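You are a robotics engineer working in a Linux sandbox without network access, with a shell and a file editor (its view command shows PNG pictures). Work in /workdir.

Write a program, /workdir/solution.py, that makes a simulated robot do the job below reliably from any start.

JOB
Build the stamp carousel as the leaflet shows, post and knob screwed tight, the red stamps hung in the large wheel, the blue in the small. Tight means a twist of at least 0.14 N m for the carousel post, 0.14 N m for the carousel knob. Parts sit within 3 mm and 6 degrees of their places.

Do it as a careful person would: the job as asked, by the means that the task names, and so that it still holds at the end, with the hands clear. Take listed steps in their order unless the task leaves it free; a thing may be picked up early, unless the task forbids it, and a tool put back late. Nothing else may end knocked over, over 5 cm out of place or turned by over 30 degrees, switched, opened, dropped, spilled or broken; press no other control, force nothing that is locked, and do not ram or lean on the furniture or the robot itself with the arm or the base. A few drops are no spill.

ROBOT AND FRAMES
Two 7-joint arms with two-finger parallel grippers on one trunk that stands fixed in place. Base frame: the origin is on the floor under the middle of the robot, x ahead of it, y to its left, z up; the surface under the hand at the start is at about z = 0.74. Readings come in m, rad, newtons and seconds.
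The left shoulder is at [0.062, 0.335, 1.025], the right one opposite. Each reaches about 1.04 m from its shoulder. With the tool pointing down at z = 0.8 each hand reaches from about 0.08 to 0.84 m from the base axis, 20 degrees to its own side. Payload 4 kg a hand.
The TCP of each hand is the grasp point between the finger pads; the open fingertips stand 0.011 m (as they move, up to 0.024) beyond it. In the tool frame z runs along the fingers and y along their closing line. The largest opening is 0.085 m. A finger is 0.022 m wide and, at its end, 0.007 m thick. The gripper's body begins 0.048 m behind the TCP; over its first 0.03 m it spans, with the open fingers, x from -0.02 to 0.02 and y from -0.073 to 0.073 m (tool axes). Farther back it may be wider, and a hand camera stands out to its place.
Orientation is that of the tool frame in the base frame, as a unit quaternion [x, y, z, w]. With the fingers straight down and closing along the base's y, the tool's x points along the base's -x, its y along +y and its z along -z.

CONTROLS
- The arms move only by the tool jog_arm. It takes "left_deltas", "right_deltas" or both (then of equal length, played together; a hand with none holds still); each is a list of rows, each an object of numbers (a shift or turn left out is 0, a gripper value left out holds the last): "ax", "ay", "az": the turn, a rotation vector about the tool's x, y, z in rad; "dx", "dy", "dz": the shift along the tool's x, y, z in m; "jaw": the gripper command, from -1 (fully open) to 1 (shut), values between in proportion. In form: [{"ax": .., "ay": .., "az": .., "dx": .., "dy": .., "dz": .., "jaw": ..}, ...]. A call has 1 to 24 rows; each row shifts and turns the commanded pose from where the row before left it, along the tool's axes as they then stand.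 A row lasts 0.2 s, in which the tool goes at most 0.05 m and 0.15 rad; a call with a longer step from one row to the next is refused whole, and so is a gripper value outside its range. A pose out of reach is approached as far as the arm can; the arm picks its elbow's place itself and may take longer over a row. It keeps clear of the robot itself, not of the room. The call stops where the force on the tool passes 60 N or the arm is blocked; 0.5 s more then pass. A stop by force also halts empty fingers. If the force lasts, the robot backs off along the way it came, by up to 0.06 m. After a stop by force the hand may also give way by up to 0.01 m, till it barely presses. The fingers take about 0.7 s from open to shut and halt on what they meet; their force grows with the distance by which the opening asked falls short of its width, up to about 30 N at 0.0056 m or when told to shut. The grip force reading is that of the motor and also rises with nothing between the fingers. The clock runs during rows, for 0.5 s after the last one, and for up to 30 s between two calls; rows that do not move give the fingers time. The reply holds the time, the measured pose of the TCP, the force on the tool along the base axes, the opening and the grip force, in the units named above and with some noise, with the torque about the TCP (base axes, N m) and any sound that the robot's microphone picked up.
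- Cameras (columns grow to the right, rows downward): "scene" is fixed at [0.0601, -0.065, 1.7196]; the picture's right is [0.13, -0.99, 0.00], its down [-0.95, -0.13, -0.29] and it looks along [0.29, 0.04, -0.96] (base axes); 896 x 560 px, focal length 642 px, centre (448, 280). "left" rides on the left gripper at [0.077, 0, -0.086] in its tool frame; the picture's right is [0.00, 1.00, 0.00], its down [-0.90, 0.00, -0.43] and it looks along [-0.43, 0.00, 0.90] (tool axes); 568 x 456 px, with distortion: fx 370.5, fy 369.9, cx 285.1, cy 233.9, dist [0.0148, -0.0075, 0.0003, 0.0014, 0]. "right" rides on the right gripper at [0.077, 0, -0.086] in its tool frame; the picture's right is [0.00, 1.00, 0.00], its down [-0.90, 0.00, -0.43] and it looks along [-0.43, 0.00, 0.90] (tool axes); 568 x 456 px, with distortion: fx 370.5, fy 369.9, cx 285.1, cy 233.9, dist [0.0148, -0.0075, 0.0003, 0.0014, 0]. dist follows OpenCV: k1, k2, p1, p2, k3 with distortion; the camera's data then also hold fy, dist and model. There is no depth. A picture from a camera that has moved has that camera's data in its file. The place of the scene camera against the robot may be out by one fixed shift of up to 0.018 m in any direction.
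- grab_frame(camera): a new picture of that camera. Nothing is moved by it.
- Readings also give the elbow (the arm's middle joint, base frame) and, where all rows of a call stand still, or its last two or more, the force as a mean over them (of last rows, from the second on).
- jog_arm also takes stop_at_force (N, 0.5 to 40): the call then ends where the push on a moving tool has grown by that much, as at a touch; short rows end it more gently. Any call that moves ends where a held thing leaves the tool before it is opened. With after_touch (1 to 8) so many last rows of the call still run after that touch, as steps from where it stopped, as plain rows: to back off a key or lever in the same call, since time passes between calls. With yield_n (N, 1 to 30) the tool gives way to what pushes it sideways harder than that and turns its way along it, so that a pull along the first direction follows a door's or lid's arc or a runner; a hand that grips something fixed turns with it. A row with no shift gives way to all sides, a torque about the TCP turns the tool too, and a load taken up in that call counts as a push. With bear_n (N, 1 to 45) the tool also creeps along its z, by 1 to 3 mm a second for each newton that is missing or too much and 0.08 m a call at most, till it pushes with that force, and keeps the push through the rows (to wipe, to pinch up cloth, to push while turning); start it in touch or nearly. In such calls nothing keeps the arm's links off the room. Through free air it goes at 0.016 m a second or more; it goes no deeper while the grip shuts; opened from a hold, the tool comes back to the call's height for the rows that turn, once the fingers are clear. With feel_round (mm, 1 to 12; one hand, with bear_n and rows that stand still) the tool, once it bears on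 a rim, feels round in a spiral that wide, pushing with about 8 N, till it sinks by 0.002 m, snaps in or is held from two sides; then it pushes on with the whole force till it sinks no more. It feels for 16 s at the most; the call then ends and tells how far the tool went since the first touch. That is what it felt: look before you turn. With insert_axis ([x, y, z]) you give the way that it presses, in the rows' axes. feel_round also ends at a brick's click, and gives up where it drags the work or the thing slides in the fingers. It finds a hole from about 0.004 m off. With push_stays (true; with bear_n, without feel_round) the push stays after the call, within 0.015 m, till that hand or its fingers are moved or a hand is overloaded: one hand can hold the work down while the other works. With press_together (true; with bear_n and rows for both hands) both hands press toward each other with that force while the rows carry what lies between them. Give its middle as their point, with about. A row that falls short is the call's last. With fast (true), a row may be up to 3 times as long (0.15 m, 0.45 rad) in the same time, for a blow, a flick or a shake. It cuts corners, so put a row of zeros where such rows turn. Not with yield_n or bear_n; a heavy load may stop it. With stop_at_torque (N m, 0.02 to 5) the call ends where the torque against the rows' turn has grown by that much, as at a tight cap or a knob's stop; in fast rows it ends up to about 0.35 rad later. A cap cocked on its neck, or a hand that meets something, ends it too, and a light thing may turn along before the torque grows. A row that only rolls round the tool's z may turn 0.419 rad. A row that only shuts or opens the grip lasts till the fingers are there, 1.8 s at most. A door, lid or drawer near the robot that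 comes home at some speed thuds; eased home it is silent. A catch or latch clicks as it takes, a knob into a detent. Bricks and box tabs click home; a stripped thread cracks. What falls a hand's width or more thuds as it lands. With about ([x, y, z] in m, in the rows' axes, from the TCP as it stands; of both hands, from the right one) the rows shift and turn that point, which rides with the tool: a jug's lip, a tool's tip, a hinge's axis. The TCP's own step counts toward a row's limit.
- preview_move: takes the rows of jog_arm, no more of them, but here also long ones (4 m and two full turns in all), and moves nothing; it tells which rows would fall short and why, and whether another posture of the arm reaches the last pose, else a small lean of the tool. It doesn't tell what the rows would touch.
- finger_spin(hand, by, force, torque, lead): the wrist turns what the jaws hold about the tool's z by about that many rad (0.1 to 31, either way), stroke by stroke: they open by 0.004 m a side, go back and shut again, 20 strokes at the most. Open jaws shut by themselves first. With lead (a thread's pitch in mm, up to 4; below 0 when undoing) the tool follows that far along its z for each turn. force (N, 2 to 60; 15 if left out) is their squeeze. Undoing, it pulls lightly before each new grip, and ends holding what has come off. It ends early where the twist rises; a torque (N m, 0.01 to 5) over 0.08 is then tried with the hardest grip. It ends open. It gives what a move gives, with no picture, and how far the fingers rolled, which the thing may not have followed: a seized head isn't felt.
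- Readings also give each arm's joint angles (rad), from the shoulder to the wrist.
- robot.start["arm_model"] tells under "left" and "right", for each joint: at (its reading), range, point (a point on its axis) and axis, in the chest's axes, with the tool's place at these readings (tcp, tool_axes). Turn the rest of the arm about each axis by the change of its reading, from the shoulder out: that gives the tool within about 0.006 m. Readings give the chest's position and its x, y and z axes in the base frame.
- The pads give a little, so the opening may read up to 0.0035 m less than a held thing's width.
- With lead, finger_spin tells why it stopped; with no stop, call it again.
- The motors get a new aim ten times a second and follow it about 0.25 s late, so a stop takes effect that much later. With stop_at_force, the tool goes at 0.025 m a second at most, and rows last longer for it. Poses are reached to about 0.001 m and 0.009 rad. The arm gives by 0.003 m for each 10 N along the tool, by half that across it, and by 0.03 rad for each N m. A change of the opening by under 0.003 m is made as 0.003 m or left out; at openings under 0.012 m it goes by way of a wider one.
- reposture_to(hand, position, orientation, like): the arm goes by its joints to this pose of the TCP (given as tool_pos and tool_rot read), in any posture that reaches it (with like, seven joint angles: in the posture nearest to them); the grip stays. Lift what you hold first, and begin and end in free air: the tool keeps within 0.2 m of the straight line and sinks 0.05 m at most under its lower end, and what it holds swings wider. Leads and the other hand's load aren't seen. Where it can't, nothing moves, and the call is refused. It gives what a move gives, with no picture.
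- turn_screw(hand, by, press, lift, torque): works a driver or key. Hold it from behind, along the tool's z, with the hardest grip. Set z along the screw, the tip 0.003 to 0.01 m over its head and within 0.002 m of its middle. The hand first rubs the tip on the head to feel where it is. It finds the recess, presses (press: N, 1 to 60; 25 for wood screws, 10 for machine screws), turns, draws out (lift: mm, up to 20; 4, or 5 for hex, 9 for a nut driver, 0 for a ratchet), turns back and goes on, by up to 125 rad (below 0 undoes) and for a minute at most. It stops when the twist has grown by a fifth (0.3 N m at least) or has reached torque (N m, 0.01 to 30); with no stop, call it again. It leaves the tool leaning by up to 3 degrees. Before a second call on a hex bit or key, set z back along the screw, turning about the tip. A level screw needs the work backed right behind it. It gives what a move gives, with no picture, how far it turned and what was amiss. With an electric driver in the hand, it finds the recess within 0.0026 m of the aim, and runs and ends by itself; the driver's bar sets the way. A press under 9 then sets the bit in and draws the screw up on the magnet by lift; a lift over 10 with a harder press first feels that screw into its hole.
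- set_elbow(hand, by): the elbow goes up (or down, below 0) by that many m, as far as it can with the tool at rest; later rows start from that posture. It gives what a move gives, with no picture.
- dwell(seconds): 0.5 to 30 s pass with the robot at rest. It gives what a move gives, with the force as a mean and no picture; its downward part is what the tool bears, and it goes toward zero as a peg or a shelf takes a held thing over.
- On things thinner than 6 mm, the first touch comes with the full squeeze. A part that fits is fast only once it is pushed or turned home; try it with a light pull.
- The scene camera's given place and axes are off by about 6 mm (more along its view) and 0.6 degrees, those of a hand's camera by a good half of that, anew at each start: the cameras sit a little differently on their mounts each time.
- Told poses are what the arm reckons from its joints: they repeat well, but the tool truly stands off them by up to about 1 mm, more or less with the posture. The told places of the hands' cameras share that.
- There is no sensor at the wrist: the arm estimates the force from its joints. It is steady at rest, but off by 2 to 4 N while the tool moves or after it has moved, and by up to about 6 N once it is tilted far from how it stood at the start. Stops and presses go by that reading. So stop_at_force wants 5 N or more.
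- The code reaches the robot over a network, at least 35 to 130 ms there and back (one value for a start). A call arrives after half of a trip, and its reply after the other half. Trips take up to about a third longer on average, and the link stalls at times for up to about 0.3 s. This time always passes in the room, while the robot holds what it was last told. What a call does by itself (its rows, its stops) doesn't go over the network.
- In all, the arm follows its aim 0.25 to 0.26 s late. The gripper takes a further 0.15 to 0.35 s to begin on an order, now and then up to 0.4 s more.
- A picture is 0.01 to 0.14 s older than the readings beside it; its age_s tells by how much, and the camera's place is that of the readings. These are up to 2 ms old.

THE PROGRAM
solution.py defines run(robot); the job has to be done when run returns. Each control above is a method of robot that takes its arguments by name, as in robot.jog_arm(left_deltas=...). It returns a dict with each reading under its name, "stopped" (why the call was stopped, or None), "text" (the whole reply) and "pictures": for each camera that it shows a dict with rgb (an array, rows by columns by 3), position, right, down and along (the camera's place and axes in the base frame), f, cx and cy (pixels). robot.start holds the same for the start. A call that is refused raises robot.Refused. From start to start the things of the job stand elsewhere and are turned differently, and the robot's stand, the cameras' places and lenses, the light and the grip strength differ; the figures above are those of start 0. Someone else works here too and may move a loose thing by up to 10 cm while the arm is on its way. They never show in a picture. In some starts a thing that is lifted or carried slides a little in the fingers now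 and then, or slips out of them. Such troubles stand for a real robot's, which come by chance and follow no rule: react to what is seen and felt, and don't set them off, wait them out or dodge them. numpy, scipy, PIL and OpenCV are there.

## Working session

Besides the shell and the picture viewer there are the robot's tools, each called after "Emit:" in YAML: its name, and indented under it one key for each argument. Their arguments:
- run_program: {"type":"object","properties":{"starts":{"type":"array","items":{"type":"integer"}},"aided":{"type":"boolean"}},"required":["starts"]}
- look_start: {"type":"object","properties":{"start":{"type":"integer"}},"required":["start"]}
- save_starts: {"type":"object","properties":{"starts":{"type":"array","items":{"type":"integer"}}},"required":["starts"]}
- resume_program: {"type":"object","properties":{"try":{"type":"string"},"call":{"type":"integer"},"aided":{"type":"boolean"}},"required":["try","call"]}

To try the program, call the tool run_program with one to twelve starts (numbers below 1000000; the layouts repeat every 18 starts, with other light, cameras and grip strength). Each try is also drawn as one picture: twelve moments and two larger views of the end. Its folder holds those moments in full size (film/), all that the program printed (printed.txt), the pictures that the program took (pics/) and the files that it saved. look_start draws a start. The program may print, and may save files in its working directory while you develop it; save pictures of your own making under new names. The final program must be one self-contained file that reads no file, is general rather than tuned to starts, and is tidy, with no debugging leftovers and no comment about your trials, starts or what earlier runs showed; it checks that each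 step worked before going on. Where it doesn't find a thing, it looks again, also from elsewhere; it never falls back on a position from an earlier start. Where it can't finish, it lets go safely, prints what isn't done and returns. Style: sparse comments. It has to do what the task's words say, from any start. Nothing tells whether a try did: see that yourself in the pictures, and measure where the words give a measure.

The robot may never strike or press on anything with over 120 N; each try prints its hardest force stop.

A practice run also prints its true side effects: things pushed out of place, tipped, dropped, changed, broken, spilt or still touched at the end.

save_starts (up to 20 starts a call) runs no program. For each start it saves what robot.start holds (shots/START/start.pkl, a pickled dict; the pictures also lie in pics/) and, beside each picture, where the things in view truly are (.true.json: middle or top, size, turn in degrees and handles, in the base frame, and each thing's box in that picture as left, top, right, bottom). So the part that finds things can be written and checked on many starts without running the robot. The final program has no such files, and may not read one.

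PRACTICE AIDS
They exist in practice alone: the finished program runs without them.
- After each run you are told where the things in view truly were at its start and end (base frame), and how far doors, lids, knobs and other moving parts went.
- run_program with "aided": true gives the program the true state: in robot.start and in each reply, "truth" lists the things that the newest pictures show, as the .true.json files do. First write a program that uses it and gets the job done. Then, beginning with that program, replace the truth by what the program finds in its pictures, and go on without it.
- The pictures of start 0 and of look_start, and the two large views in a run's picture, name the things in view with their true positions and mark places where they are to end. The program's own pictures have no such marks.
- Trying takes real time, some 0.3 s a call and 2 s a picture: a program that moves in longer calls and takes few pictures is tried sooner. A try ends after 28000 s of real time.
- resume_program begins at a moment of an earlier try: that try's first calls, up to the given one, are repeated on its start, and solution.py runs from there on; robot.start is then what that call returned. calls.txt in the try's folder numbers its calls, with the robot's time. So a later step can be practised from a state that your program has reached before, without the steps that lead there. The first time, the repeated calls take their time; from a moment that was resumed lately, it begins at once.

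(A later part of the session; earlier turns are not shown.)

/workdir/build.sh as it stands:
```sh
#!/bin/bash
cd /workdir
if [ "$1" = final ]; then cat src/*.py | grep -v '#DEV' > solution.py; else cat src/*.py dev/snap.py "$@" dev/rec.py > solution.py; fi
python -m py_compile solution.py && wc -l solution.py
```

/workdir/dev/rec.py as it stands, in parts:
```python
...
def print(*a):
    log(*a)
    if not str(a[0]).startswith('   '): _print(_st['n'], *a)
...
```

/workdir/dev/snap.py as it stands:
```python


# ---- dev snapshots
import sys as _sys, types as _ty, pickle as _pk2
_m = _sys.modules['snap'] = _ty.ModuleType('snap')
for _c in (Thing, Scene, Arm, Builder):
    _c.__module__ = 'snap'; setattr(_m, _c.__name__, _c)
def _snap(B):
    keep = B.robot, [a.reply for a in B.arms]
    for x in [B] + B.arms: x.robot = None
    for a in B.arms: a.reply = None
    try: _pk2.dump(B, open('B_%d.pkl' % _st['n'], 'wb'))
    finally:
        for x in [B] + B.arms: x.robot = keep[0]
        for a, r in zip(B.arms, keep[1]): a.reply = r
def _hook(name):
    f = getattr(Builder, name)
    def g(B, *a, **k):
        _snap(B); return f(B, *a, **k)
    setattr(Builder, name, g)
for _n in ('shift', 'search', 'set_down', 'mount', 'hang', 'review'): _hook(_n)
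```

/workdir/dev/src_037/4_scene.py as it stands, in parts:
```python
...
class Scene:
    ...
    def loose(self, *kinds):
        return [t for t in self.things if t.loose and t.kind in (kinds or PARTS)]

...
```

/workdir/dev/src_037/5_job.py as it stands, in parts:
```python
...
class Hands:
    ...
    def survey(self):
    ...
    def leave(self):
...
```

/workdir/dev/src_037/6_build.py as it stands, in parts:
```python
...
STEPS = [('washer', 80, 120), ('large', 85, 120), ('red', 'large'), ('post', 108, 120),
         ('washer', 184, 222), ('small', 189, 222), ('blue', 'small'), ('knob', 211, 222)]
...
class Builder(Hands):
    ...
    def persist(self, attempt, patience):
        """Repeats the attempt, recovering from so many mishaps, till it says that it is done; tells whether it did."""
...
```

```bash
cd /workdir && python dev/ends.py 037 1; python dev/ends.py 037 2; python dev/ends.py 037 3; ls view/ends*; awk '{print $1,$2,$4}' runs/037_start319/calls.txt | sed -n 1,330p | awk '{printf "%s:%s ", $1, substr($3,1,1)} END{print ""}'; ls runs/037_start319/pics | head -80; cat dev/pic.py; sed -n 330,460p <(cat src/1_shapes.py src/2_vision.py)
```

```text
view/ends1.png
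view/ends2.png
view/ends3.png
1:j 2:j 3:g 4:p 5:j 6:g 7:p 8:j 9:g 10:p 11:j 12:g 13:p 14:j 15:g 16:p 17:j 18:g 19:p 20:j 21:g 22:j 23:p 24:j 25:g 26:p 27:j 28:g 29:p 30:j 31:g 32:p 33:j 34:g 35:p 36:j 37:g 38:p 39:j 40:g 41:p 42:j 43:j 44:g 45:p 46:j 47:g 48:p 49:j 50:g 51:p 52:j 53:g 54:j 55:g 56:j 57:g 58:j 59:g 60:p 61:j 62:j 63:g 64:j 65:j 66:j 67:j 68:g 69:p 70:j 71:g 72:p 73:j 74:g 75:p 76:j 77:g 78:j 79:p 80:j 81:g 82:p 83:j 84:g 85:p 86:j 87:g 88:p 89:j 90:g 91:p 92:j 93:g 94:p 95:j 96:g 97:j 98:p 99:j 100:g 101:p 102:j 103:g 104:p 105:j 106:g 107:p 108:j 109:g 110:p 111:j 112:g 113:p 114:j 115:g 116:j 117:p 118:j 119:g 120:p 121:j 122:g 123:p 124:j 125:g 126:p 127:j 128:g 129:j 130:g 131:j 132:g 133:j 134:g 135:p 136:j 137:g 138:j 139:j 140:j 141:j 142:j 143:j 144:j 145:g 146:p 147:j 148:g 149:p 150:j 151:g 152:p 153:j 154:g 155:j 156:p 157:j 158:g 159:p 160:j 161:g 162:p 163:j 164:g 165:p 166:j 167:g 168:p 169:j 170:g 171:p 172:j 173:g 174:j 175:p 176:j 177:g 178:p 179:j 180:g 181:p 182:j 183:g 184:p 185:j 186:g 187:p 188:j 189:g 190:p 191:j 192:g 193:j 194:p 195:j 196:g 197:p 198:j 199:g 200:p 201:j 202:g 203:j 204:p 205:j 206:g 207:p 208:j 209:g 210:j 211:g 212:j 213:g 214:j 215:g 216:p 217:j 218:g 219:j 220:j 221:j 222:j 223:j 224:j 225:j 226:g 227:p 228:j 229:g 230:p 231:j 232:g 233:p 234:j 235:g 236:j 237:p 238:j 239:g 240:j 241:g 242:j 243:g 244:j 245:g 246:p 247:j 248:g 249:j 250:j 251:j 252:j 253:g 254:p 255:j 256:g 257:p 258:j 259:g 260:p 261:j 262:g 263:j 264:p 265:j 266:g 267:p 268:j 269:g 270:p 271:j 272:g 273:p 274:j 275:g 276:p 277:j 278:g 279:p 280:j 281:g 282:j 283:p 284:j 285:g 286:j 287:g 288:j 289:g 290:j 291:g 292:p 293:j 294:j 295:g 296:j 297:j 298:j 299:j 300:g 301:p 302:j 303:g 304:p 305:j 306:g 307:p 308:j 309:g 310:p 311:j 312:g 313:j 314:g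 315:j 316:g 317:j 318:g 319:p 320:j 321:g 322:j 323:j 324:j 325:j 326:g 327:p 328:j 329:g 330:j 
000_left.json
000_left.png
000_right.json
000_right.png
000_scene.json
000_scene.png
004_left.json
004_left.png
007_left.json
007_left.png
011_left.json
011_left.png
014_left.json
014_left.png
017_left.json
017_left.png
021_left.json
021_left.png
024_left.json
024_left.png
029_right.json
029_right.png
033_right.json
033_right.png
036_right.json
036_right.png
039_right.json
039_right.png
043_right.json
043_right.png
046_right.json
046_right.png
052_right.json
052_right.png
055_right.json
055_right.png
059_right.json
059_right.png
063_right.json
063_right.png
065_right.json
065_right.png
068_right.json
068_right.png
070_right.json
070_right.png
076_right.json
076_right.png
082_right.json
082_right.png
086_right.json
086_right.png
089_right.json
089_right.png
092_right.json
092_right.png
097_right.json
097_right.png
100_right.json
100_right.png
103_right.json
103_right.png
107_right.json
107_right.png
110_right.json
110_right.png
113_right.json
113_right.png
118_right.json
118_right.png
121_right.json
121_right.png
124_right.json
124_right.png
128_right.json
128_right.png
131_right.json
131_right.png
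134_right.json
134_right.png
# usage: pic.py out scale dir:call[:x0,y0,x1,y1] ...
exec(open('dev/lib.py').read())
out,scale=sys.argv[1],float(sys.argv[2]); ims=[]; cache={}
for a in sys.argv[3:]:
    p=a.split(':'); d='runs/'+p[0]
    if d not in cache: cache[d]=records(d)
    n,k,r=cache[d][int(p[1])]
    im=list(r['pictures'].values())[0]['rgb']
    if len(p)>2:
        x0,y0,x1,y1=map(int,p[2].split(',')); im=im[y0:y1,x0:x1]
    im=cv2.resize(im,None,fx=scale,fy=scale,interpolation=cv2.INTER_CUBIC)[...,::-1].copy()
    cv2.putText(im,p[0][-8:]+':'+p[1],(4,14),0,0.45,(0,255,255),1); ims.append(im)
H=max(i.shape[0] for i in ims); W=max(i.shape[1] for i in ims); c=max(1,min(len(ims),1750//W))
M=np.zeros((H*-(-len(ims)//c),W*c,3),np.uint8)
for j,i in enumerate(ims): M[j//c*H:j//c*H+i.shape[0],j%c*W:j%c*W+i.shape[1]]=i
cv2.imwrite('view/'+out+'.png',M)
        self.offset, self.strength = find_edges(view, view.project(self.points), self.normals, tints, self.reach)

    def gradient(self, pivot):
        """How the outline moves along its normals, in pixels, for a twist of the thing about the pivot."""
        c = (self.points - self.view.C) @ self.view.R.T
        n = self.normals * self.view.f
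        g = (np.c_[n, -(n * c[:, :2]).sum(1) / c[:, 2]] / c[:, 2:]) @ self.view.R
        return np.c_[g, np.cross(self.points - pivot, g)]


def match(thing, views, others, reach):
    group = [thing] + [Thing(t.kind, thing.place(t.o)) for t in thing.riders]
    matches = (Match(view, t, [o for o in others + group if o is not t], reach) for t in group for view in views)
    return [m for m in matches if m.shown > 0]


def support(matches):
    """The share of the outline that lies on edges."""
    hits = sum(m.trust @ (m.strength * np.exp(-(m.offset / m.reach) ** 2)) for m in matches)
    return hits / (sum(m.trust.sum() for m in matches) + 10)


def solve(J, matches, so_far):
    """A robust step for unknowns of unit prior spread."""
    offset = np.concatenate([m.offset for m in matches])
    weight = np.concatenate([m.strength * m.trust for m in matches])
    reach = np.concatenate([np.full(len(m.offset), m.reach) for m in matches])
    step = np.zeros(len(so_far))
    for share in (1, 0.65, 0.45, 0.3):
        w = weight / (1 + ((offset - J @ step) / (share * reach)) ** 2) ** 2
        step = np.linalg.solve((J.T * w) @ J + np.eye(len(step)), J.T @ (w * offset) - so_far)
    return step


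def slack(xy=0.0, z=0.0, tilt=0.0, yaw=0.0):
    return np.diag([xy, xy, z, tilt, tilt, yaw])


TIPPED = slack(xy=0.005, z=0.003, tilt=0.15, yaw=0.15)


def standing(kind):
    return slack(xy=0.005, yaw=0.1 * (kind in EDGES))


def fit(thing, views, others, freedom, reaches, pivot=None):
    """A copy of the thing moved onto the edges, with its support and the share of it that is in view."""
    thing, so_far = copy.copy(thing), np.zeros(freedom.shape[1])
    pivot = thing.mark if pivot is None else pivot
    for reach in reaches:
        matches = match(thing, views, others, reach)
        if matches:
            step = solve(np.vstack([m.gradient(pivot) for m in matches]) @ freedom, matches, so_far)
            so_far += step
            thing.shift(freedom @ step, pivot)
    matches = match(thing, views, others, 1.2)
    thing.support, thing.shown = support(matches), sum(m.shown for m in matches if m.thing is thing)
    return thing


def refit(thing, views, others, shifts=()):
    """Like fit, for a part that rests as before; it also tries from the given shifts and, for a wheel, turned."""
    turns = np.arange(-4, 4) * np.pi / 4 / WHEELS[thing.kind][2] if thing.kind in WHEELS else [0]
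    freedom = slack(xy=0.002, yaw=0.08 * (thing.kind in WHEELS or thing.tilt > 0.25))
    best = fit(thing, views, others, freedom, (3, 2, 1.2))
    for shift in (np.zeros(2), *shifts):
        if best.support > 0.62 and (shift.any() or thing.kind not in WHEELS):
            break
        for angle in turns:
            start = copy.copy(thing)
            start.shift(np.r_[shift[:2], 0, 0, 0, angle], thing.mark)
            seen = fit(start, views, others, freedom, (5, 3, 1.2))
            best = seen if seen.support > best.support + 0.015 else best
    return best


def nearest_views(views, point, count):
    return sorted(views, key=lambda v: np.linalg.norm(v.C - point) + (not v.sees(point[None])[0]))[:count]


def calibrate(arm, views, things, reaches):
    """Adjusts the arm's camera and the things' places together."""
    spread = np.r_[np.repeat([0.004, 0.008], 3), np.tile(np.repeat([0.0003, 0.0006], 3), len(views)),
                   np.concatenate([np.diag(standing(t.kind)) for t in things])]
    first = 6 + 6 * len(views)
    so_far = np.r_[arm.eye, np.ravel([v.nudge for v in views]), np.zeros(6 * len(things))] / (spread + 1e-12)
    for reach in reaches:
        rows, matches = [], []
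        for i, thing in enumerate(things):
            for m in match(thing, views, [t for t in things if t is not thing], reach):
                J, k = np.zeros((len(m.points), len(spread))), 6 + 6 * views.index(m.view)
                J[:, first + 6 * i:first + 6 * i + 6] = m.gradient(thing.o)
                J[:, :6] = J[:, k:k + 6] = -(m.gradient(m.view.C).reshape(-1, 3) @ m.view.R.T).reshape(-1, 6)
                rows.append(J * spread)
                matches.append(m)
        if not matches:
            return
        step = solve(np.vstack(rows), matches, so_far)
        so_far += step
        step = step * spread
        arm.eye = arm.eye + step[:6]
        for view, nudge in zip(views, step[6:first].reshape(-1, 6)):
            view.nudge += nudge
            view.update()
        for thing, twist in zip(things, step[first:].reshape(-1, 6)):
            thing.shift(twist, thing.o)


def round_spots(view, kind, ground):
    """Discs of the kind's tint and size in the picture: (score, point)."""
    tint, radius, z = SHAPES[kind][0][0], CYLINDERS[kind][0, 0], ground + MARKS[kind]
    cell, corner = max(radius / 18, 0.0016), view.C[:2] - 0.42
    flat, seen = view.plan(tint, z, corner, (0.84, 0.84), cell)
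    gx, gy = np.gradient(cv2.GaussianBlur(flat, None, 1.4))
    gain = seen / np.sqrt(gx ** 2 + gy ** 2 + np.float32(0.04) ** 2)
    n = int(radius / cell) + 4
    x, y = np.mgrid[-n:n + 1, -n:n + 1]
    r = np.hypot(x, y) + 1e-6
    ring = np.exp(-0.5 * (r - radius / cell - 0.4) ** 2)
    ring /= ring.sum()
    score = -cv2.filter2D(gx * gain, -1, ring * x / r) - cv2.filter2D(gy * gain, -1, ring * y / r)
    score *= cv2.GaussianBlur(flat, None, 2) > VIVID.get(tint, -np.inf)
    peaks = np.argwhere((score > 0.3) & (score == cv2.dilate(score, np.ones((n, n)))))
    return [(score[i, j], np.r_[corner + cell * np.array([i, j]), z]) for i, j in peaks]
```

View /workdir/runs/037_start319/film.png

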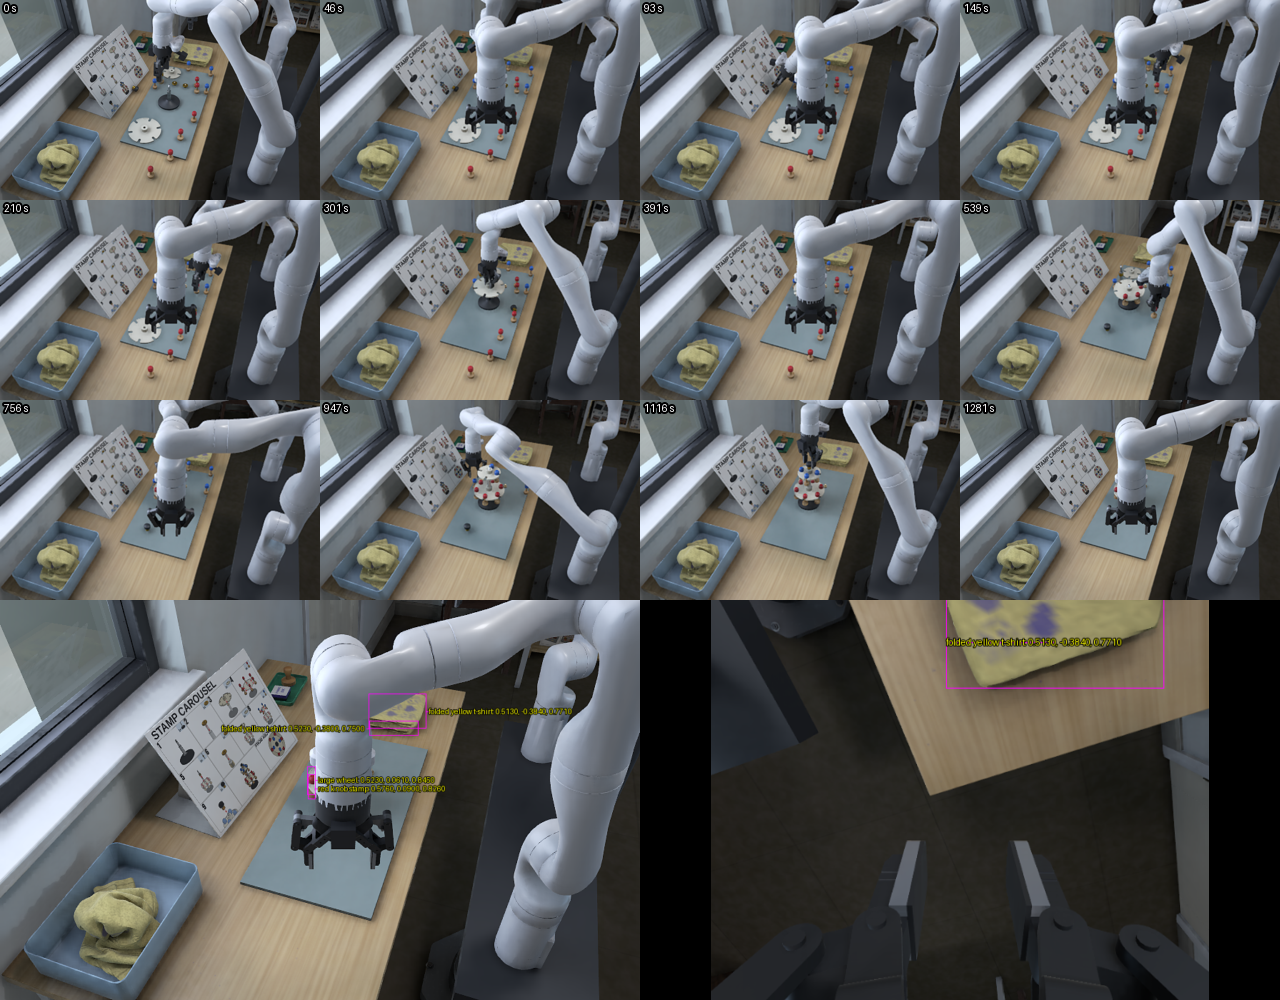

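View /workdir/view/ends1.png

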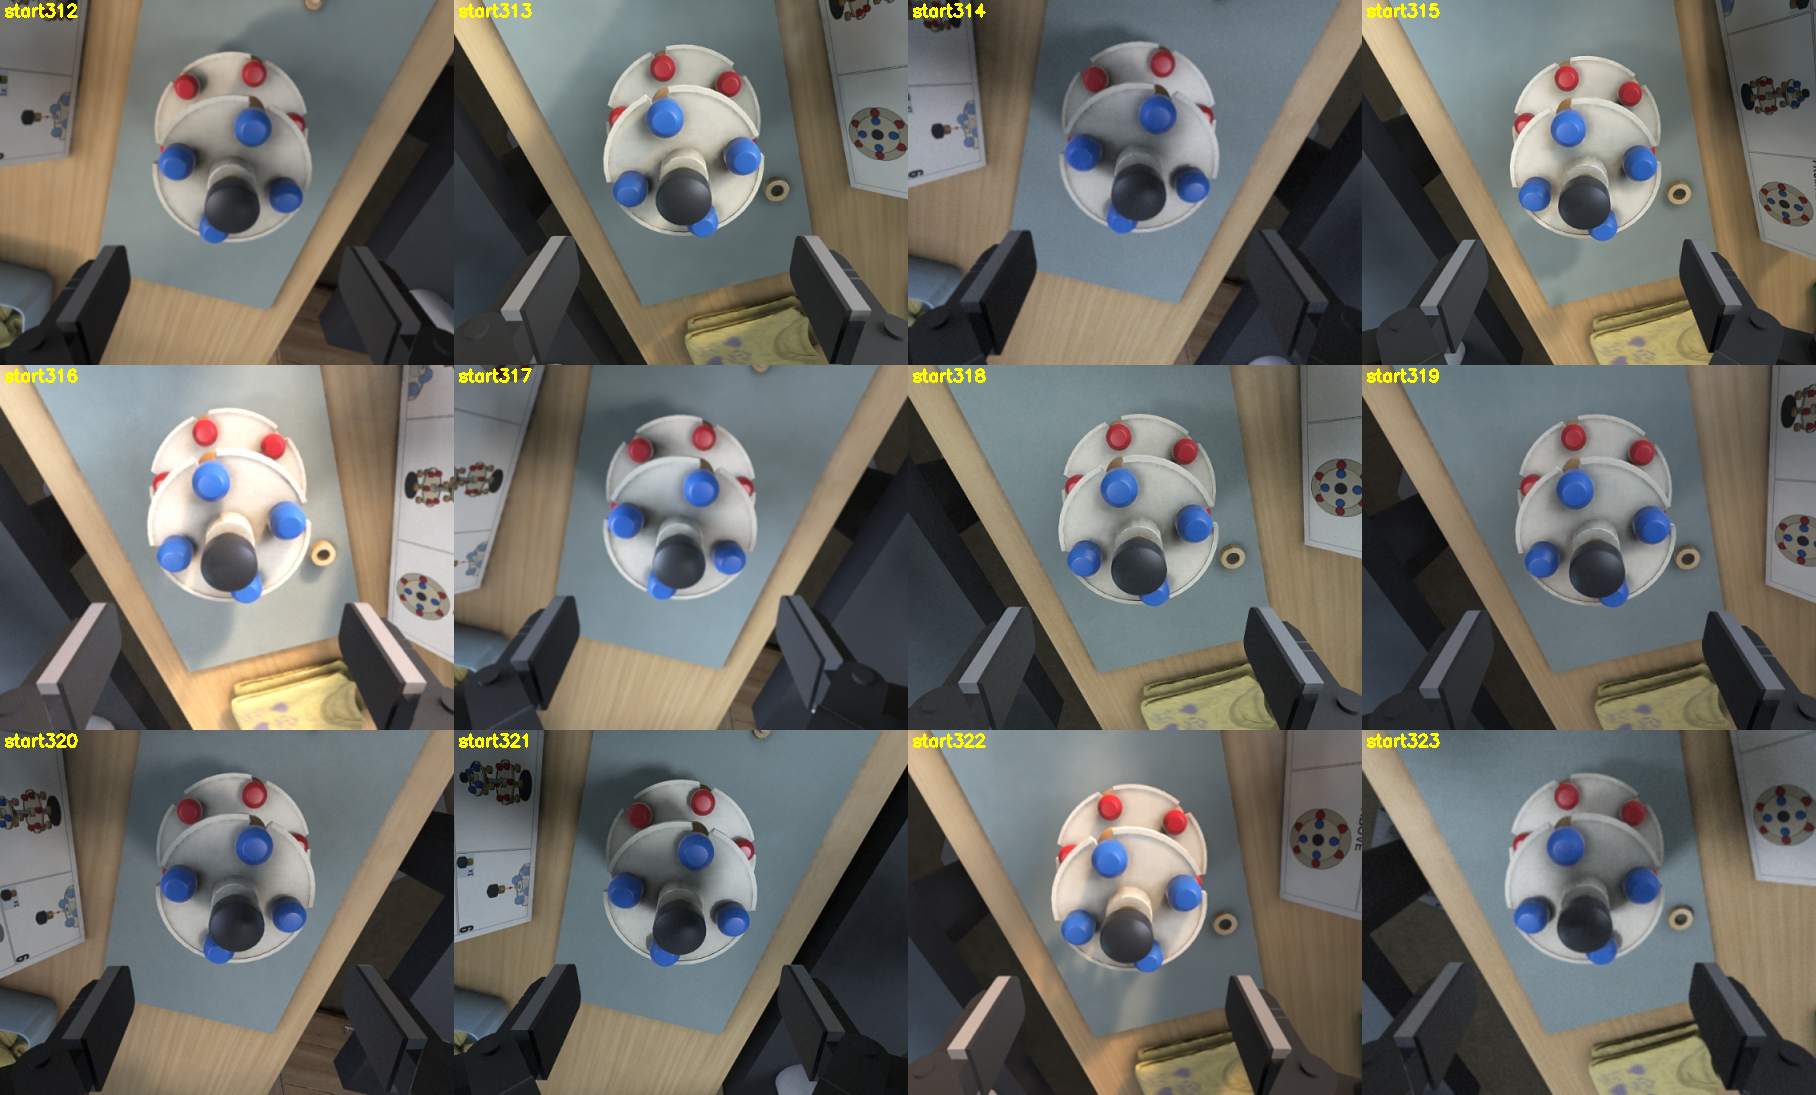

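```bash
cd /workdir && python - <<'EOF'
import glob,cv2,numpy as np,json
fs=sorted(glob.glob('runs/037_start319/pics/*.png'))
fs=[f for f in fs if 40<int(f.split('/')[-1].split('_')[0])<240]
print(len(fs))
ims=[]
for f in fs[:56]:
    im=cv2.resize(cv2.imread(f),None,fx=0.38,fy=0.38,interpolation=cv2.INTER_AREA)
    cv2.putText(im,f.split('/')[-1][:-4],(2,12),0,0.4,(0,255,255),1); ims.append(im)
while len(ims)%8: ims.append(np.zeros_like(ims[0]))
cv2.imwrite('view/a.png',np.vstack([np.hstack(ims[i:i+8]) for i in range(0,len(ims),8)]))
EOF
```

```text
55
```

View /workdir/view/a.png

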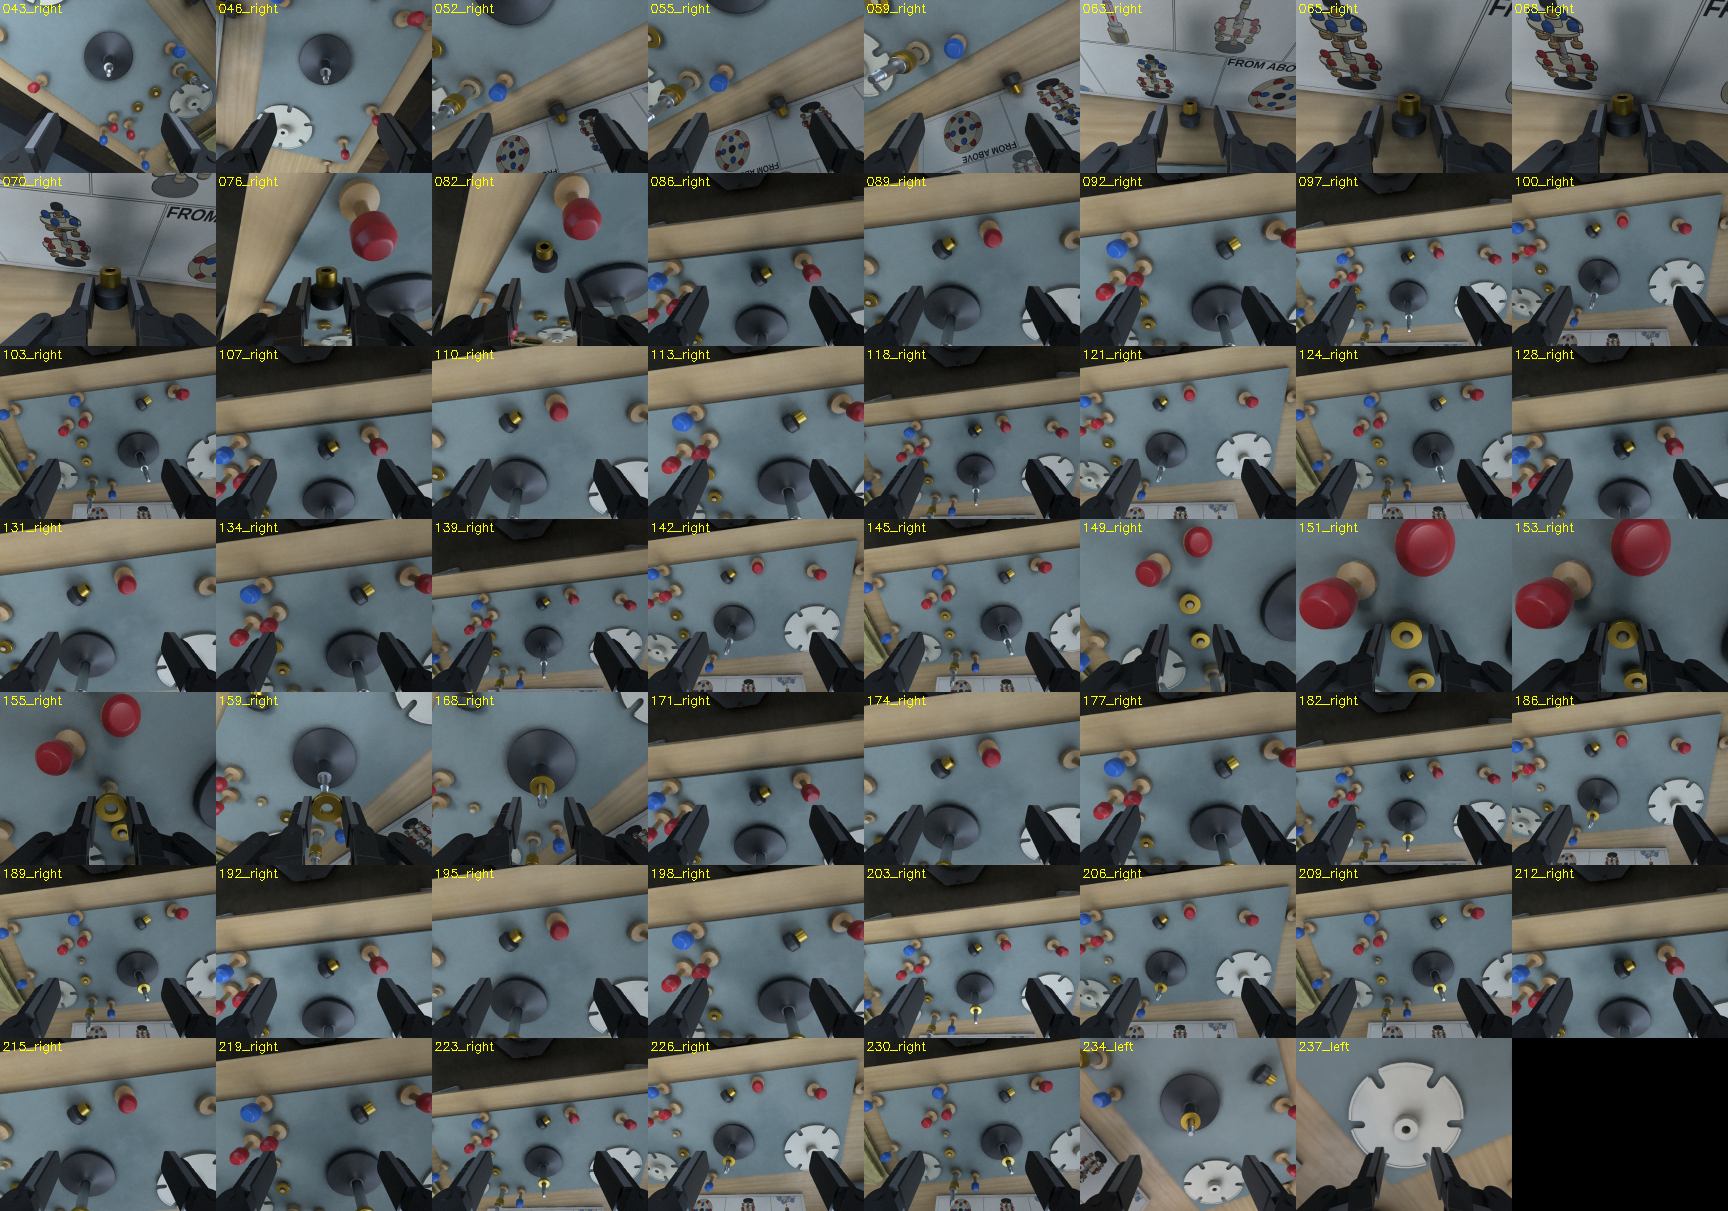

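```bash
cd /workdir && cat > dev/x_first.py <<'EOF'


def run(robot):
    B = Builder(robot); B.survey(); B.step = STEPS[0]
    print(B.persist(B.stand_up, 2), [(t.kind, t.o, round(t.tilt, 2)) for t in B.scene.loose() if t.tilt > 0.05])
    B.leave()
EOF
./build.sh dev/x_first.py
```

```text
1775 solution.py
```

Emit:
run_program:
  starts: [319,1021,1039,1057,1075,1093]
  aided: true

```text
start 319: the program ran to its end; ended at 139 s after 95 calls; force stops 0; side effects: none; picture: runs/038_start319/film.png
truly, at the start (base frame, m): brass washer middle [0.538, -0.085, 0.759], turned -90.0 degrees; large wheel middle [0.571, 0.27, 0.76], turned -90.0 degrees; red knob stamp middle [0.463, 0.475, 0.771], turned 74.0 degrees; red knob stamp middle [0.375, 0.142, 0.78], turned -20.0 degrees; red knob stamp middle [0.404, 0.264, 0.78], turned -49.0 degrees; red knob stamp middle [0.415, 0.375, 0.771], turned -26.0 degrees; red knob stamp middle [0.41, -0.061, 0.78], turned 70.0 degrees; red knob stamp middle [0.423, -0.108, 0.78], turned 166.0 degrees; brass washer middle [0.478, -0.085, 0.759], turned -90.0 degrees; small wheel middle [0.583, -0.175, 0.76], turned -90.0 degrees; blue knob stamp middle [0.371, -0.224, 0.78], turned -27.0 degrees; blue knob stamp middle [0.362, -0.069, 0.78], turned 67.0 degrees; blue knob stamp middle [0.629, -0.024, 0.78], turned 99.0 degrees; blue knob stamp middle [0.501, -0.232, 0.78], turned -99.0 degrees; carousel post middle [0.613, -0.08, 0.806], turned 90.0 degrees; carousel knob middle [0.723, 0.022, 0.758], turned 84.0 degrees
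truly, at the end (base frame, m): brass washer middle [0.538, -0.085, 0.759], turned -90.0 degrees; large wheel middle [0.571, 0.27, 0.76], turned -90.0 degrees; red knob stamp middle [0.463, 0.475, 0.771], turned 74.0 degrees; red knob stamp middle [0.375, 0.142, 0.78], turned -20.0 degrees; red knob stamp middle [0.404, 0.264, 0.78], turned -49.0 degrees; red knob stamp middle [0.415, 0.375, 0.771], turned -26.0 degrees; red knob stamp middle [0.41, -0.061, 0.78], turned 70.0 degrees; red knob stamp middle [0.423, -0.108, 0.78], turned 166.0 degrees; brass washer middle [0.478, -0.085, 0.759], turned -90.0 degrees; small wheel middle [0.583, -0.175, 0.76], turned -90.0 degrees; blue knob stamp middle [0.371, -0.224, 0.78], turned -27.0 degrees; blue knob stamp middle [0.362, -0.069, 0.78], turned 67.0 degrees; blue knob stamp middle [0.629, -0.024, 0.78], turned 99.0 degrees; blue knob stamp middle [0.501, -0.232, 0.78], turned -99.0 degrees; carousel post middle [0.613, -0.08, 0.806], turned 90.0 degrees; carousel knob middle [0.388, 0.013, 0.765], turned -143.0 degrees
94 True []
real 233 cpu 18

start 1021: the program ran to its end; ended at 213 s after 154 calls; force stops 0; side effects: none; picture: runs/038_start1021/film.png
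truly, at the start (base frame, m): brass washer middle [0.538, -0.085, 0.759], turned -90.0 degrees; large wheel middle [0.571, 0.27, 0.76], turned -90.0 degrees; red knob stamp middle [0.463, 0.475, 0.771], turned 74.0 degrees; red knob stamp middle [0.375, 0.142, 0.78], turned -20.0 degrees; red knob stamp middle [0.404, 0.264, 0.78], turned -49.0 degrees; red knob stamp middle [0.415, 0.375, 0.771], turned -26.0 degrees; red knob stamp middle [0.41, -0.061, 0.78], turned 70.0 degrees; red knob stamp middle [0.423, -0.108, 0.78], turned 166.0 degrees; brass washer middle [0.478, -0.085, 0.759], turned -90.0 degrees; small wheel middle [0.583, -0.175, 0.76], turned -90.0 degrees; blue knob stamp middle [0.371, -0.224, 0.78], turned -27.0 degrees; blue knob stamp middle [0.362, -0.069, 0.78], turned 67.0 degrees; blue knob stamp middle [0.629, -0.024, 0.78], turned 99.0 degrees; blue knob stamp middle [0.501, -0.232, 0.78], turned -99.0 degrees; carousel post middle [0.613, -0.08, 0.806], turned 90.0 degrees; carousel knob middle [0.723, 0.022, 0.758], turned 84.0 degrees
truly, at the end (base frame, m): brass washer middle [0.538, -0.085, 0.759], turned -90.0 degrees; large wheel middle [0.571, 0.27, 0.76], turned -90.0 degrees; red knob stamp middle [0.463, 0.475, 0.771], turned 74.0 degrees; red knob stamp middle [0.375, 0.142, 0.78], turned -20.0 degrees; red knob stamp middle [0.404, 0.264, 0.78], turned -49.0 degrees; red knob stamp middle [0.415, 0.375, 0.771], turned -26.0 degrees; red knob stamp middle [0.41, -0.061, 0.78], turned 70.0 degrees; red knob stamp middle [0.423, -0.108, 0.78], turned 166.0 degrees; brass washer middle [0.478, -0.085, 0.759], turned -90.0 degrees; small wheel middle [0.583, -0.175, 0.76], turned -90.0 degrees; blue knob stamp middle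 [0.371, -0.224, 0.78], turned -27.0 degrees; blue knob stamp middle [0.362, -0.069, 0.78], turned 67.0 degrees; blue knob stamp middle [0.629, -0.024, 0.78], turned 99.0 degrees; blue knob stamp middle [0.501, -0.232, 0.78], turned -99.0 degrees; carousel post middle [0.613, -0.08, 0.806], turned 90.0 degrees; carousel knob middle [0.388, 0.074, 0.764], turned -153.0 degrees
77 Trouble: the knob is not where it was.
115 Trouble: the knob is not where it was.
153 Trouble: the knob is not where it was.
153 False []
real 332 cpu 41

start 1039: the program ran to its end; ended at 157 s after 116 calls; force stops 0; side effects: none; picture: runs/038_start1039/film.png
truly, at the start (base frame, m): brass washer middle [0.538, -0.085, 0.759], turned -90.0 degrees; large wheel middle [0.571, 0.27, 0.76], turned -90.0 degrees; red knob stamp middle [0.463, 0.475, 0.771], turned 74.0 degrees; red knob stamp middle [0.375, 0.142, 0.78], turned -20.0 degrees; red knob stamp middle [0.404, 0.264, 0.78], turned -49.0 degrees; red knob stamp middle [0.415, 0.375, 0.771], turned -26.0 degrees; red knob stamp middle [0.41, -0.061, 0.78], turned 70.0 degrees; red knob stamp middle [0.423, -0.108, 0.78], turned 166.0 degrees; brass washer middle [0.478, -0.085, 0.759], turned -90.0 degrees; small wheel middle [0.583, -0.175, 0.76], turned -90.0 degrees; blue knob stamp middle [0.371, -0.224, 0.78], turned -27.0 degrees; blue knob stamp middle [0.362, -0.069, 0.78], turned 67.0 degrees; blue knob stamp middle [0.629, -0.024, 0.78], turned 99.0 degrees; blue knob stamp middle [0.501, -0.232, 0.78], turned -99.0 degrees; carousel post middle [0.613, -0.08, 0.806], turned 90.0 degrees; carousel knob middle [0.723, 0.022, 0.758], turned 84.0 degrees
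truly, at the end (base frame, m): brass washer middle [0.538, -0.085, 0.759], turned -90.0 degrees; large wheel middle [0.571, 0.27, 0.76], turned -90.0 degrees; red knob stamp middle [0.463, 0.475, 0.771], turned 74.0 degrees; red knob stamp middle [0.375, 0.142, 0.78], turned -20.0 degrees; red knob stamp middle [0.404, 0.264, 0.78], turned -49.0 degrees; red knob stamp middle [0.415, 0.375, 0.771], turned -26.0 degrees; red knob stamp middle [0.41, -0.061, 0.78], turned 70.0 degrees; red knob stamp middle [0.423, -0.108, 0.78], turned 166.0 degrees; brass washer middle [0.478, -0.085, 0.759], turned -90.0 degrees; small wheel middle [0.583, -0.175, 0.76], turned -90.0 degrees; blue knob stamp middle [0.371, -0.224, 0.78], turned -27.0 degrees; blue knob stamp middle [0.362, -0.069, 0.78], turned 67.0 degrees; blue knob stamp middle [0.629, -0.024, 0.78], turned 99.0 degrees; blue knob stamp middle [0.501, -0.232, 0.78], turned -99.0 degrees; carousel post middle [0.613, -0.08, 0.806], turned 90.0 degrees; carousel knob middle [0.381, 0.072, 0.764], turned -161.0 degrees
77 Trouble: the knob is not where it was.
96 Trouble: the knob is not where it was.
115 Trouble: the knob is not where it was.
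115 False []
real 254 cpu 34

start 1057: the program ran to its end; ended at 136 s after 95 calls; force stops 0; side effects: none; picture: runs/038_start1057/film.png
truly, at the start (base frame, m): brass washer middle [0.538, -0.085, 0.759], turned -90.0 degrees; large wheel middle [0.571, 0.27, 0.76], turned -90.0 degrees; red knob stamp middle [0.463, 0.475, 0.771], turned 74.0 degrees; red knob stamp middle [0.375, 0.142, 0.78], turned -20.0 degrees; red knob stamp middle [0.404, 0.264, 0.78], turned -49.0 degrees; red knob stamp middle [0.415, 0.375, 0.771], turned -26.0 degrees; red knob stamp middle [0.41, -0.061, 0.78], turned 70.0 degrees; red knob stamp middle [0.423, -0.108, 0.78], turned 166.0 degrees; brass washer middle [0.478, -0.085, 0.759], turned -90.0 degrees; small wheel middle [0.583, -0.175, 0.76], turned -90.0 degrees; blue knob stamp middle [0.371, -0.224, 0.78], turned -27.0 degrees; blue knob stamp middle [0.362, -0.069, 0.78], turned 67.0 degrees; blue knob stamp middle [0.629, -0.024, 0.78], turned 99.0 degrees; blue knob stamp middle [0.501, -0.232, 0.78], turned -99.0 degrees; carousel post middle [0.613, -0.08, 0.806], turned 90.0 degrees; carousel knob middle [0.723, 0.022, 0.758], turned 84.0 degrees
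truly, at the end (base frame, m): brass washer middle [0.538, -0.085, 0.759], turned -90.0 degrees; large wheel middle [0.571, 0.27, 0.76], turned -90.0 degrees; red knob stamp middle [0.463, 0.475, 0.771], turned 74.0 degrees; red knob stamp middle [0.375, 0.142, 0.78], turned -20.0 degrees; red knob stamp middle [0.404, 0.264, 0.78], turned -49.0 degrees; red knob stamp middle [0.415, 0.375, 0.771], turned -26.0 degrees; red knob stamp middle [0.41, -0.061, 0.78], turned 70.0 degrees; red knob stamp middle [0.423, -0.108, 0.78], turned 166.0 degrees; brass washer middle [0.478, -0.085, 0.759], turned -90.0 degrees; small wheel middle [0.583, -0.175, 0.76], turned -90.0 degrees; blue knob stamp middle [0.371, -0.224, 0.78], turned -27.0 degrees; blue knob stamp middle [0.362, -0.069, 0.78], turned 67.0 degrees; blue knob stamp middle [0.629, -0.024, 0.78], turned 99.0 degrees; blue knob stamp middle [0.501, -0.232, 0.78], turned -99.0 degrees; carousel post middle [0.613, -0.08, 0.806], turned 90.0 degrees; carousel knob middle [0.383, 0.022, 0.765], turned -139.0 degrees
94 True []
real 211 cpu 22

start 1075: the program ran to its end; ended at 136 s after 95 calls; force stops 0; side effects: none; picture: runs/038_start1075/film.png
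truly, at the start (base frame, m): brass washer middle [0.538, -0.085, 0.759], turned -90.0 degrees; large wheel middle [0.571, 0.27, 0.76], turned -90.0 degrees; red knob stamp middle [0.463, 0.475, 0.771], turned 74.0 degrees; red knob stamp middle [0.375, 0.142, 0.78], turned -20.0 degrees; red knob stamp middle [0.404, 0.264, 0.78], turned -49.0 degrees; red knob stamp middle [0.415, 0.375, 0.771], turned -26.0 degrees; red knob stamp middle [0.41, -0.061, 0.78], turned 70.0 degrees; red knob stamp middle [0.423, -0.108, 0.78], turned 166.0 degrees; brass washer middle [0.478, -0.085, 0.759], turned -90.0 degrees; small wheel middle [0.583, -0.175, 0.76], turned -90.0 degrees; blue knob stamp middle [0.371, -0.224, 0.78], turned -27.0 degrees; blue knob stamp middle [0.362, -0.069, 0.78], turned 67.0 degrees; blue knob stamp middle [0.629, -0.024, 0.78], turned 99.0 degrees; blue knob stamp middle [0.501, -0.232, 0.78], turned -99.0 degrees; carousel post middle [0.613, -0.08, 0.806], turned 90.0 degrees; carousel knob middle [0.723, 0.022, 0.758], turned 84.0 degrees
truly, at the end (base frame, m): brass washer middle [0.538, -0.085, 0.759], turned -90.0 degrees; large wheel middle [0.571, 0.27, 0.76], turned -90.0 degrees; red knob stamp middle [0.463, 0.475, 0.771], turned 74.0 degrees; red knob stamp middle [0.375, 0.142, 0.78], turned -20.0 degrees; red knob stamp middle [0.404, 0.264, 0.78], turned -49.0 degrees; red knob stamp middle [0.415, 0.375, 0.771], turned -26.0 degrees; red knob stamp middle [0.41, -0.061, 0.78], turned 70.0 degrees; red knob stamp middle [0.423, -0.108, 0.78], turned 166.0 degrees; brass washer middle [0.478, -0.085, 0.759], turned -90.0 degrees; small wheel middle [0.583, -0.175, 0.76], turned -90.0 degrees; blue knob stamp middle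 [0.371, -0.224, 0.78], turned -27.0 degrees; blue knob stamp middle [0.362, -0.069, 0.78], turned 67.0 degrees; blue knob stamp middle [0.629, -0.024, 0.78], turned 99.0 degrees; blue knob stamp middle [0.501, -0.232, 0.78], turned -99.0 degrees; carousel post middle [0.613, -0.08, 0.806], turned 90.0 degrees; carousel knob middle [0.385, 0.021, 0.765], turned -114.0 degrees
94 True []
real 213 cpu 19

start 1093: the program ran to its end; ended at 138 s after 95 calls; force stops 0; side effects: none; picture: runs/038_start1093/film.png
truly, at the start (base frame, m): brass washer middle [0.538, -0.085, 0.759], turned -90.0 degrees; large wheel middle [0.571, 0.27, 0.76], turned -90.0 degrees; red knob stamp middle [0.463, 0.475, 0.771], turned 74.0 degrees; red knob stamp middle [0.375, 0.142, 0.78], turned -20.0 degrees; red knob stamp middle [0.404, 0.264, 0.78], turned -49.0 degrees; red knob stamp middle [0.415, 0.375, 0.771], turned -26.0 degrees; red knob stamp middle [0.41, -0.061, 0.78], turned 70.0 degrees; red knob stamp middle [0.423, -0.108, 0.78], turned 166.0 degrees; brass washer middle [0.478, -0.085, 0.759], turned -90.0 degrees; small wheel middle [0.583, -0.175, 0.76], turned -90.0 degrees; blue knob stamp middle [0.371, -0.224, 0.78], turned -27.0 degrees; blue knob stamp middle [0.362, -0.069, 0.78], turned 67.0 degrees; blue knob stamp middle [0.629, -0.024, 0.78], turned 99.0 degrees; blue knob stamp middle [0.501, -0.232, 0.78], turned -99.0 degrees; carousel post middle [0.613, -0.08, 0.806], turned 90.0 degrees; carousel knob middle [0.723, 0.022, 0.758], turned 84.0 degrees
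truly, at the end (base frame, m): brass washer middle [0.538, -0.085, 0.759], turned -90.0 degrees; large wheel middle [0.571, 0.27, 0.76], turned -90.0 degrees; red knob stamp middle [0.463, 0.475, 0.771], turned 74.0 degrees; red knob stamp middle [0.375, 0.142, 0.78], turned -20.0 degrees; red knob stamp middle [0.404, 0.264, 0.78], turned -49.0 degrees; red knob stamp middle [0.415, 0.375, 0.771], turned -26.0 degrees; red knob stamp middle [0.41, -0.061, 0.78], turned 70.0 degrees; red knob stamp middle [0.423, -0.108, 0.78], turned 166.0 degrees; brass washer middle [0.478, -0.085, 0.759], turned -90.0 degrees; small wheel middle [0.583, -0.175, 0.76], turned -90.0 degrees; blue knob stamp middle [0.371, -0.224, 0.78], turned -27.0 degrees; blue knob stamp middle [0.362, -0.069, 0.78], turned 67.0 degrees; blue knob stamp middle [0.629, -0.024, 0.78], turned 99.0 degrees; blue knob stamp middle [0.501, -0.232, 0.78], turned -99.0 degrees; carousel post middle [0.613, -0.08, 0.806], turned 90.0 degrees; carousel knob middle [0.383, 0.021, 0.765], turned -144.0 degrees
94 True []
real 228 cpu 22
```

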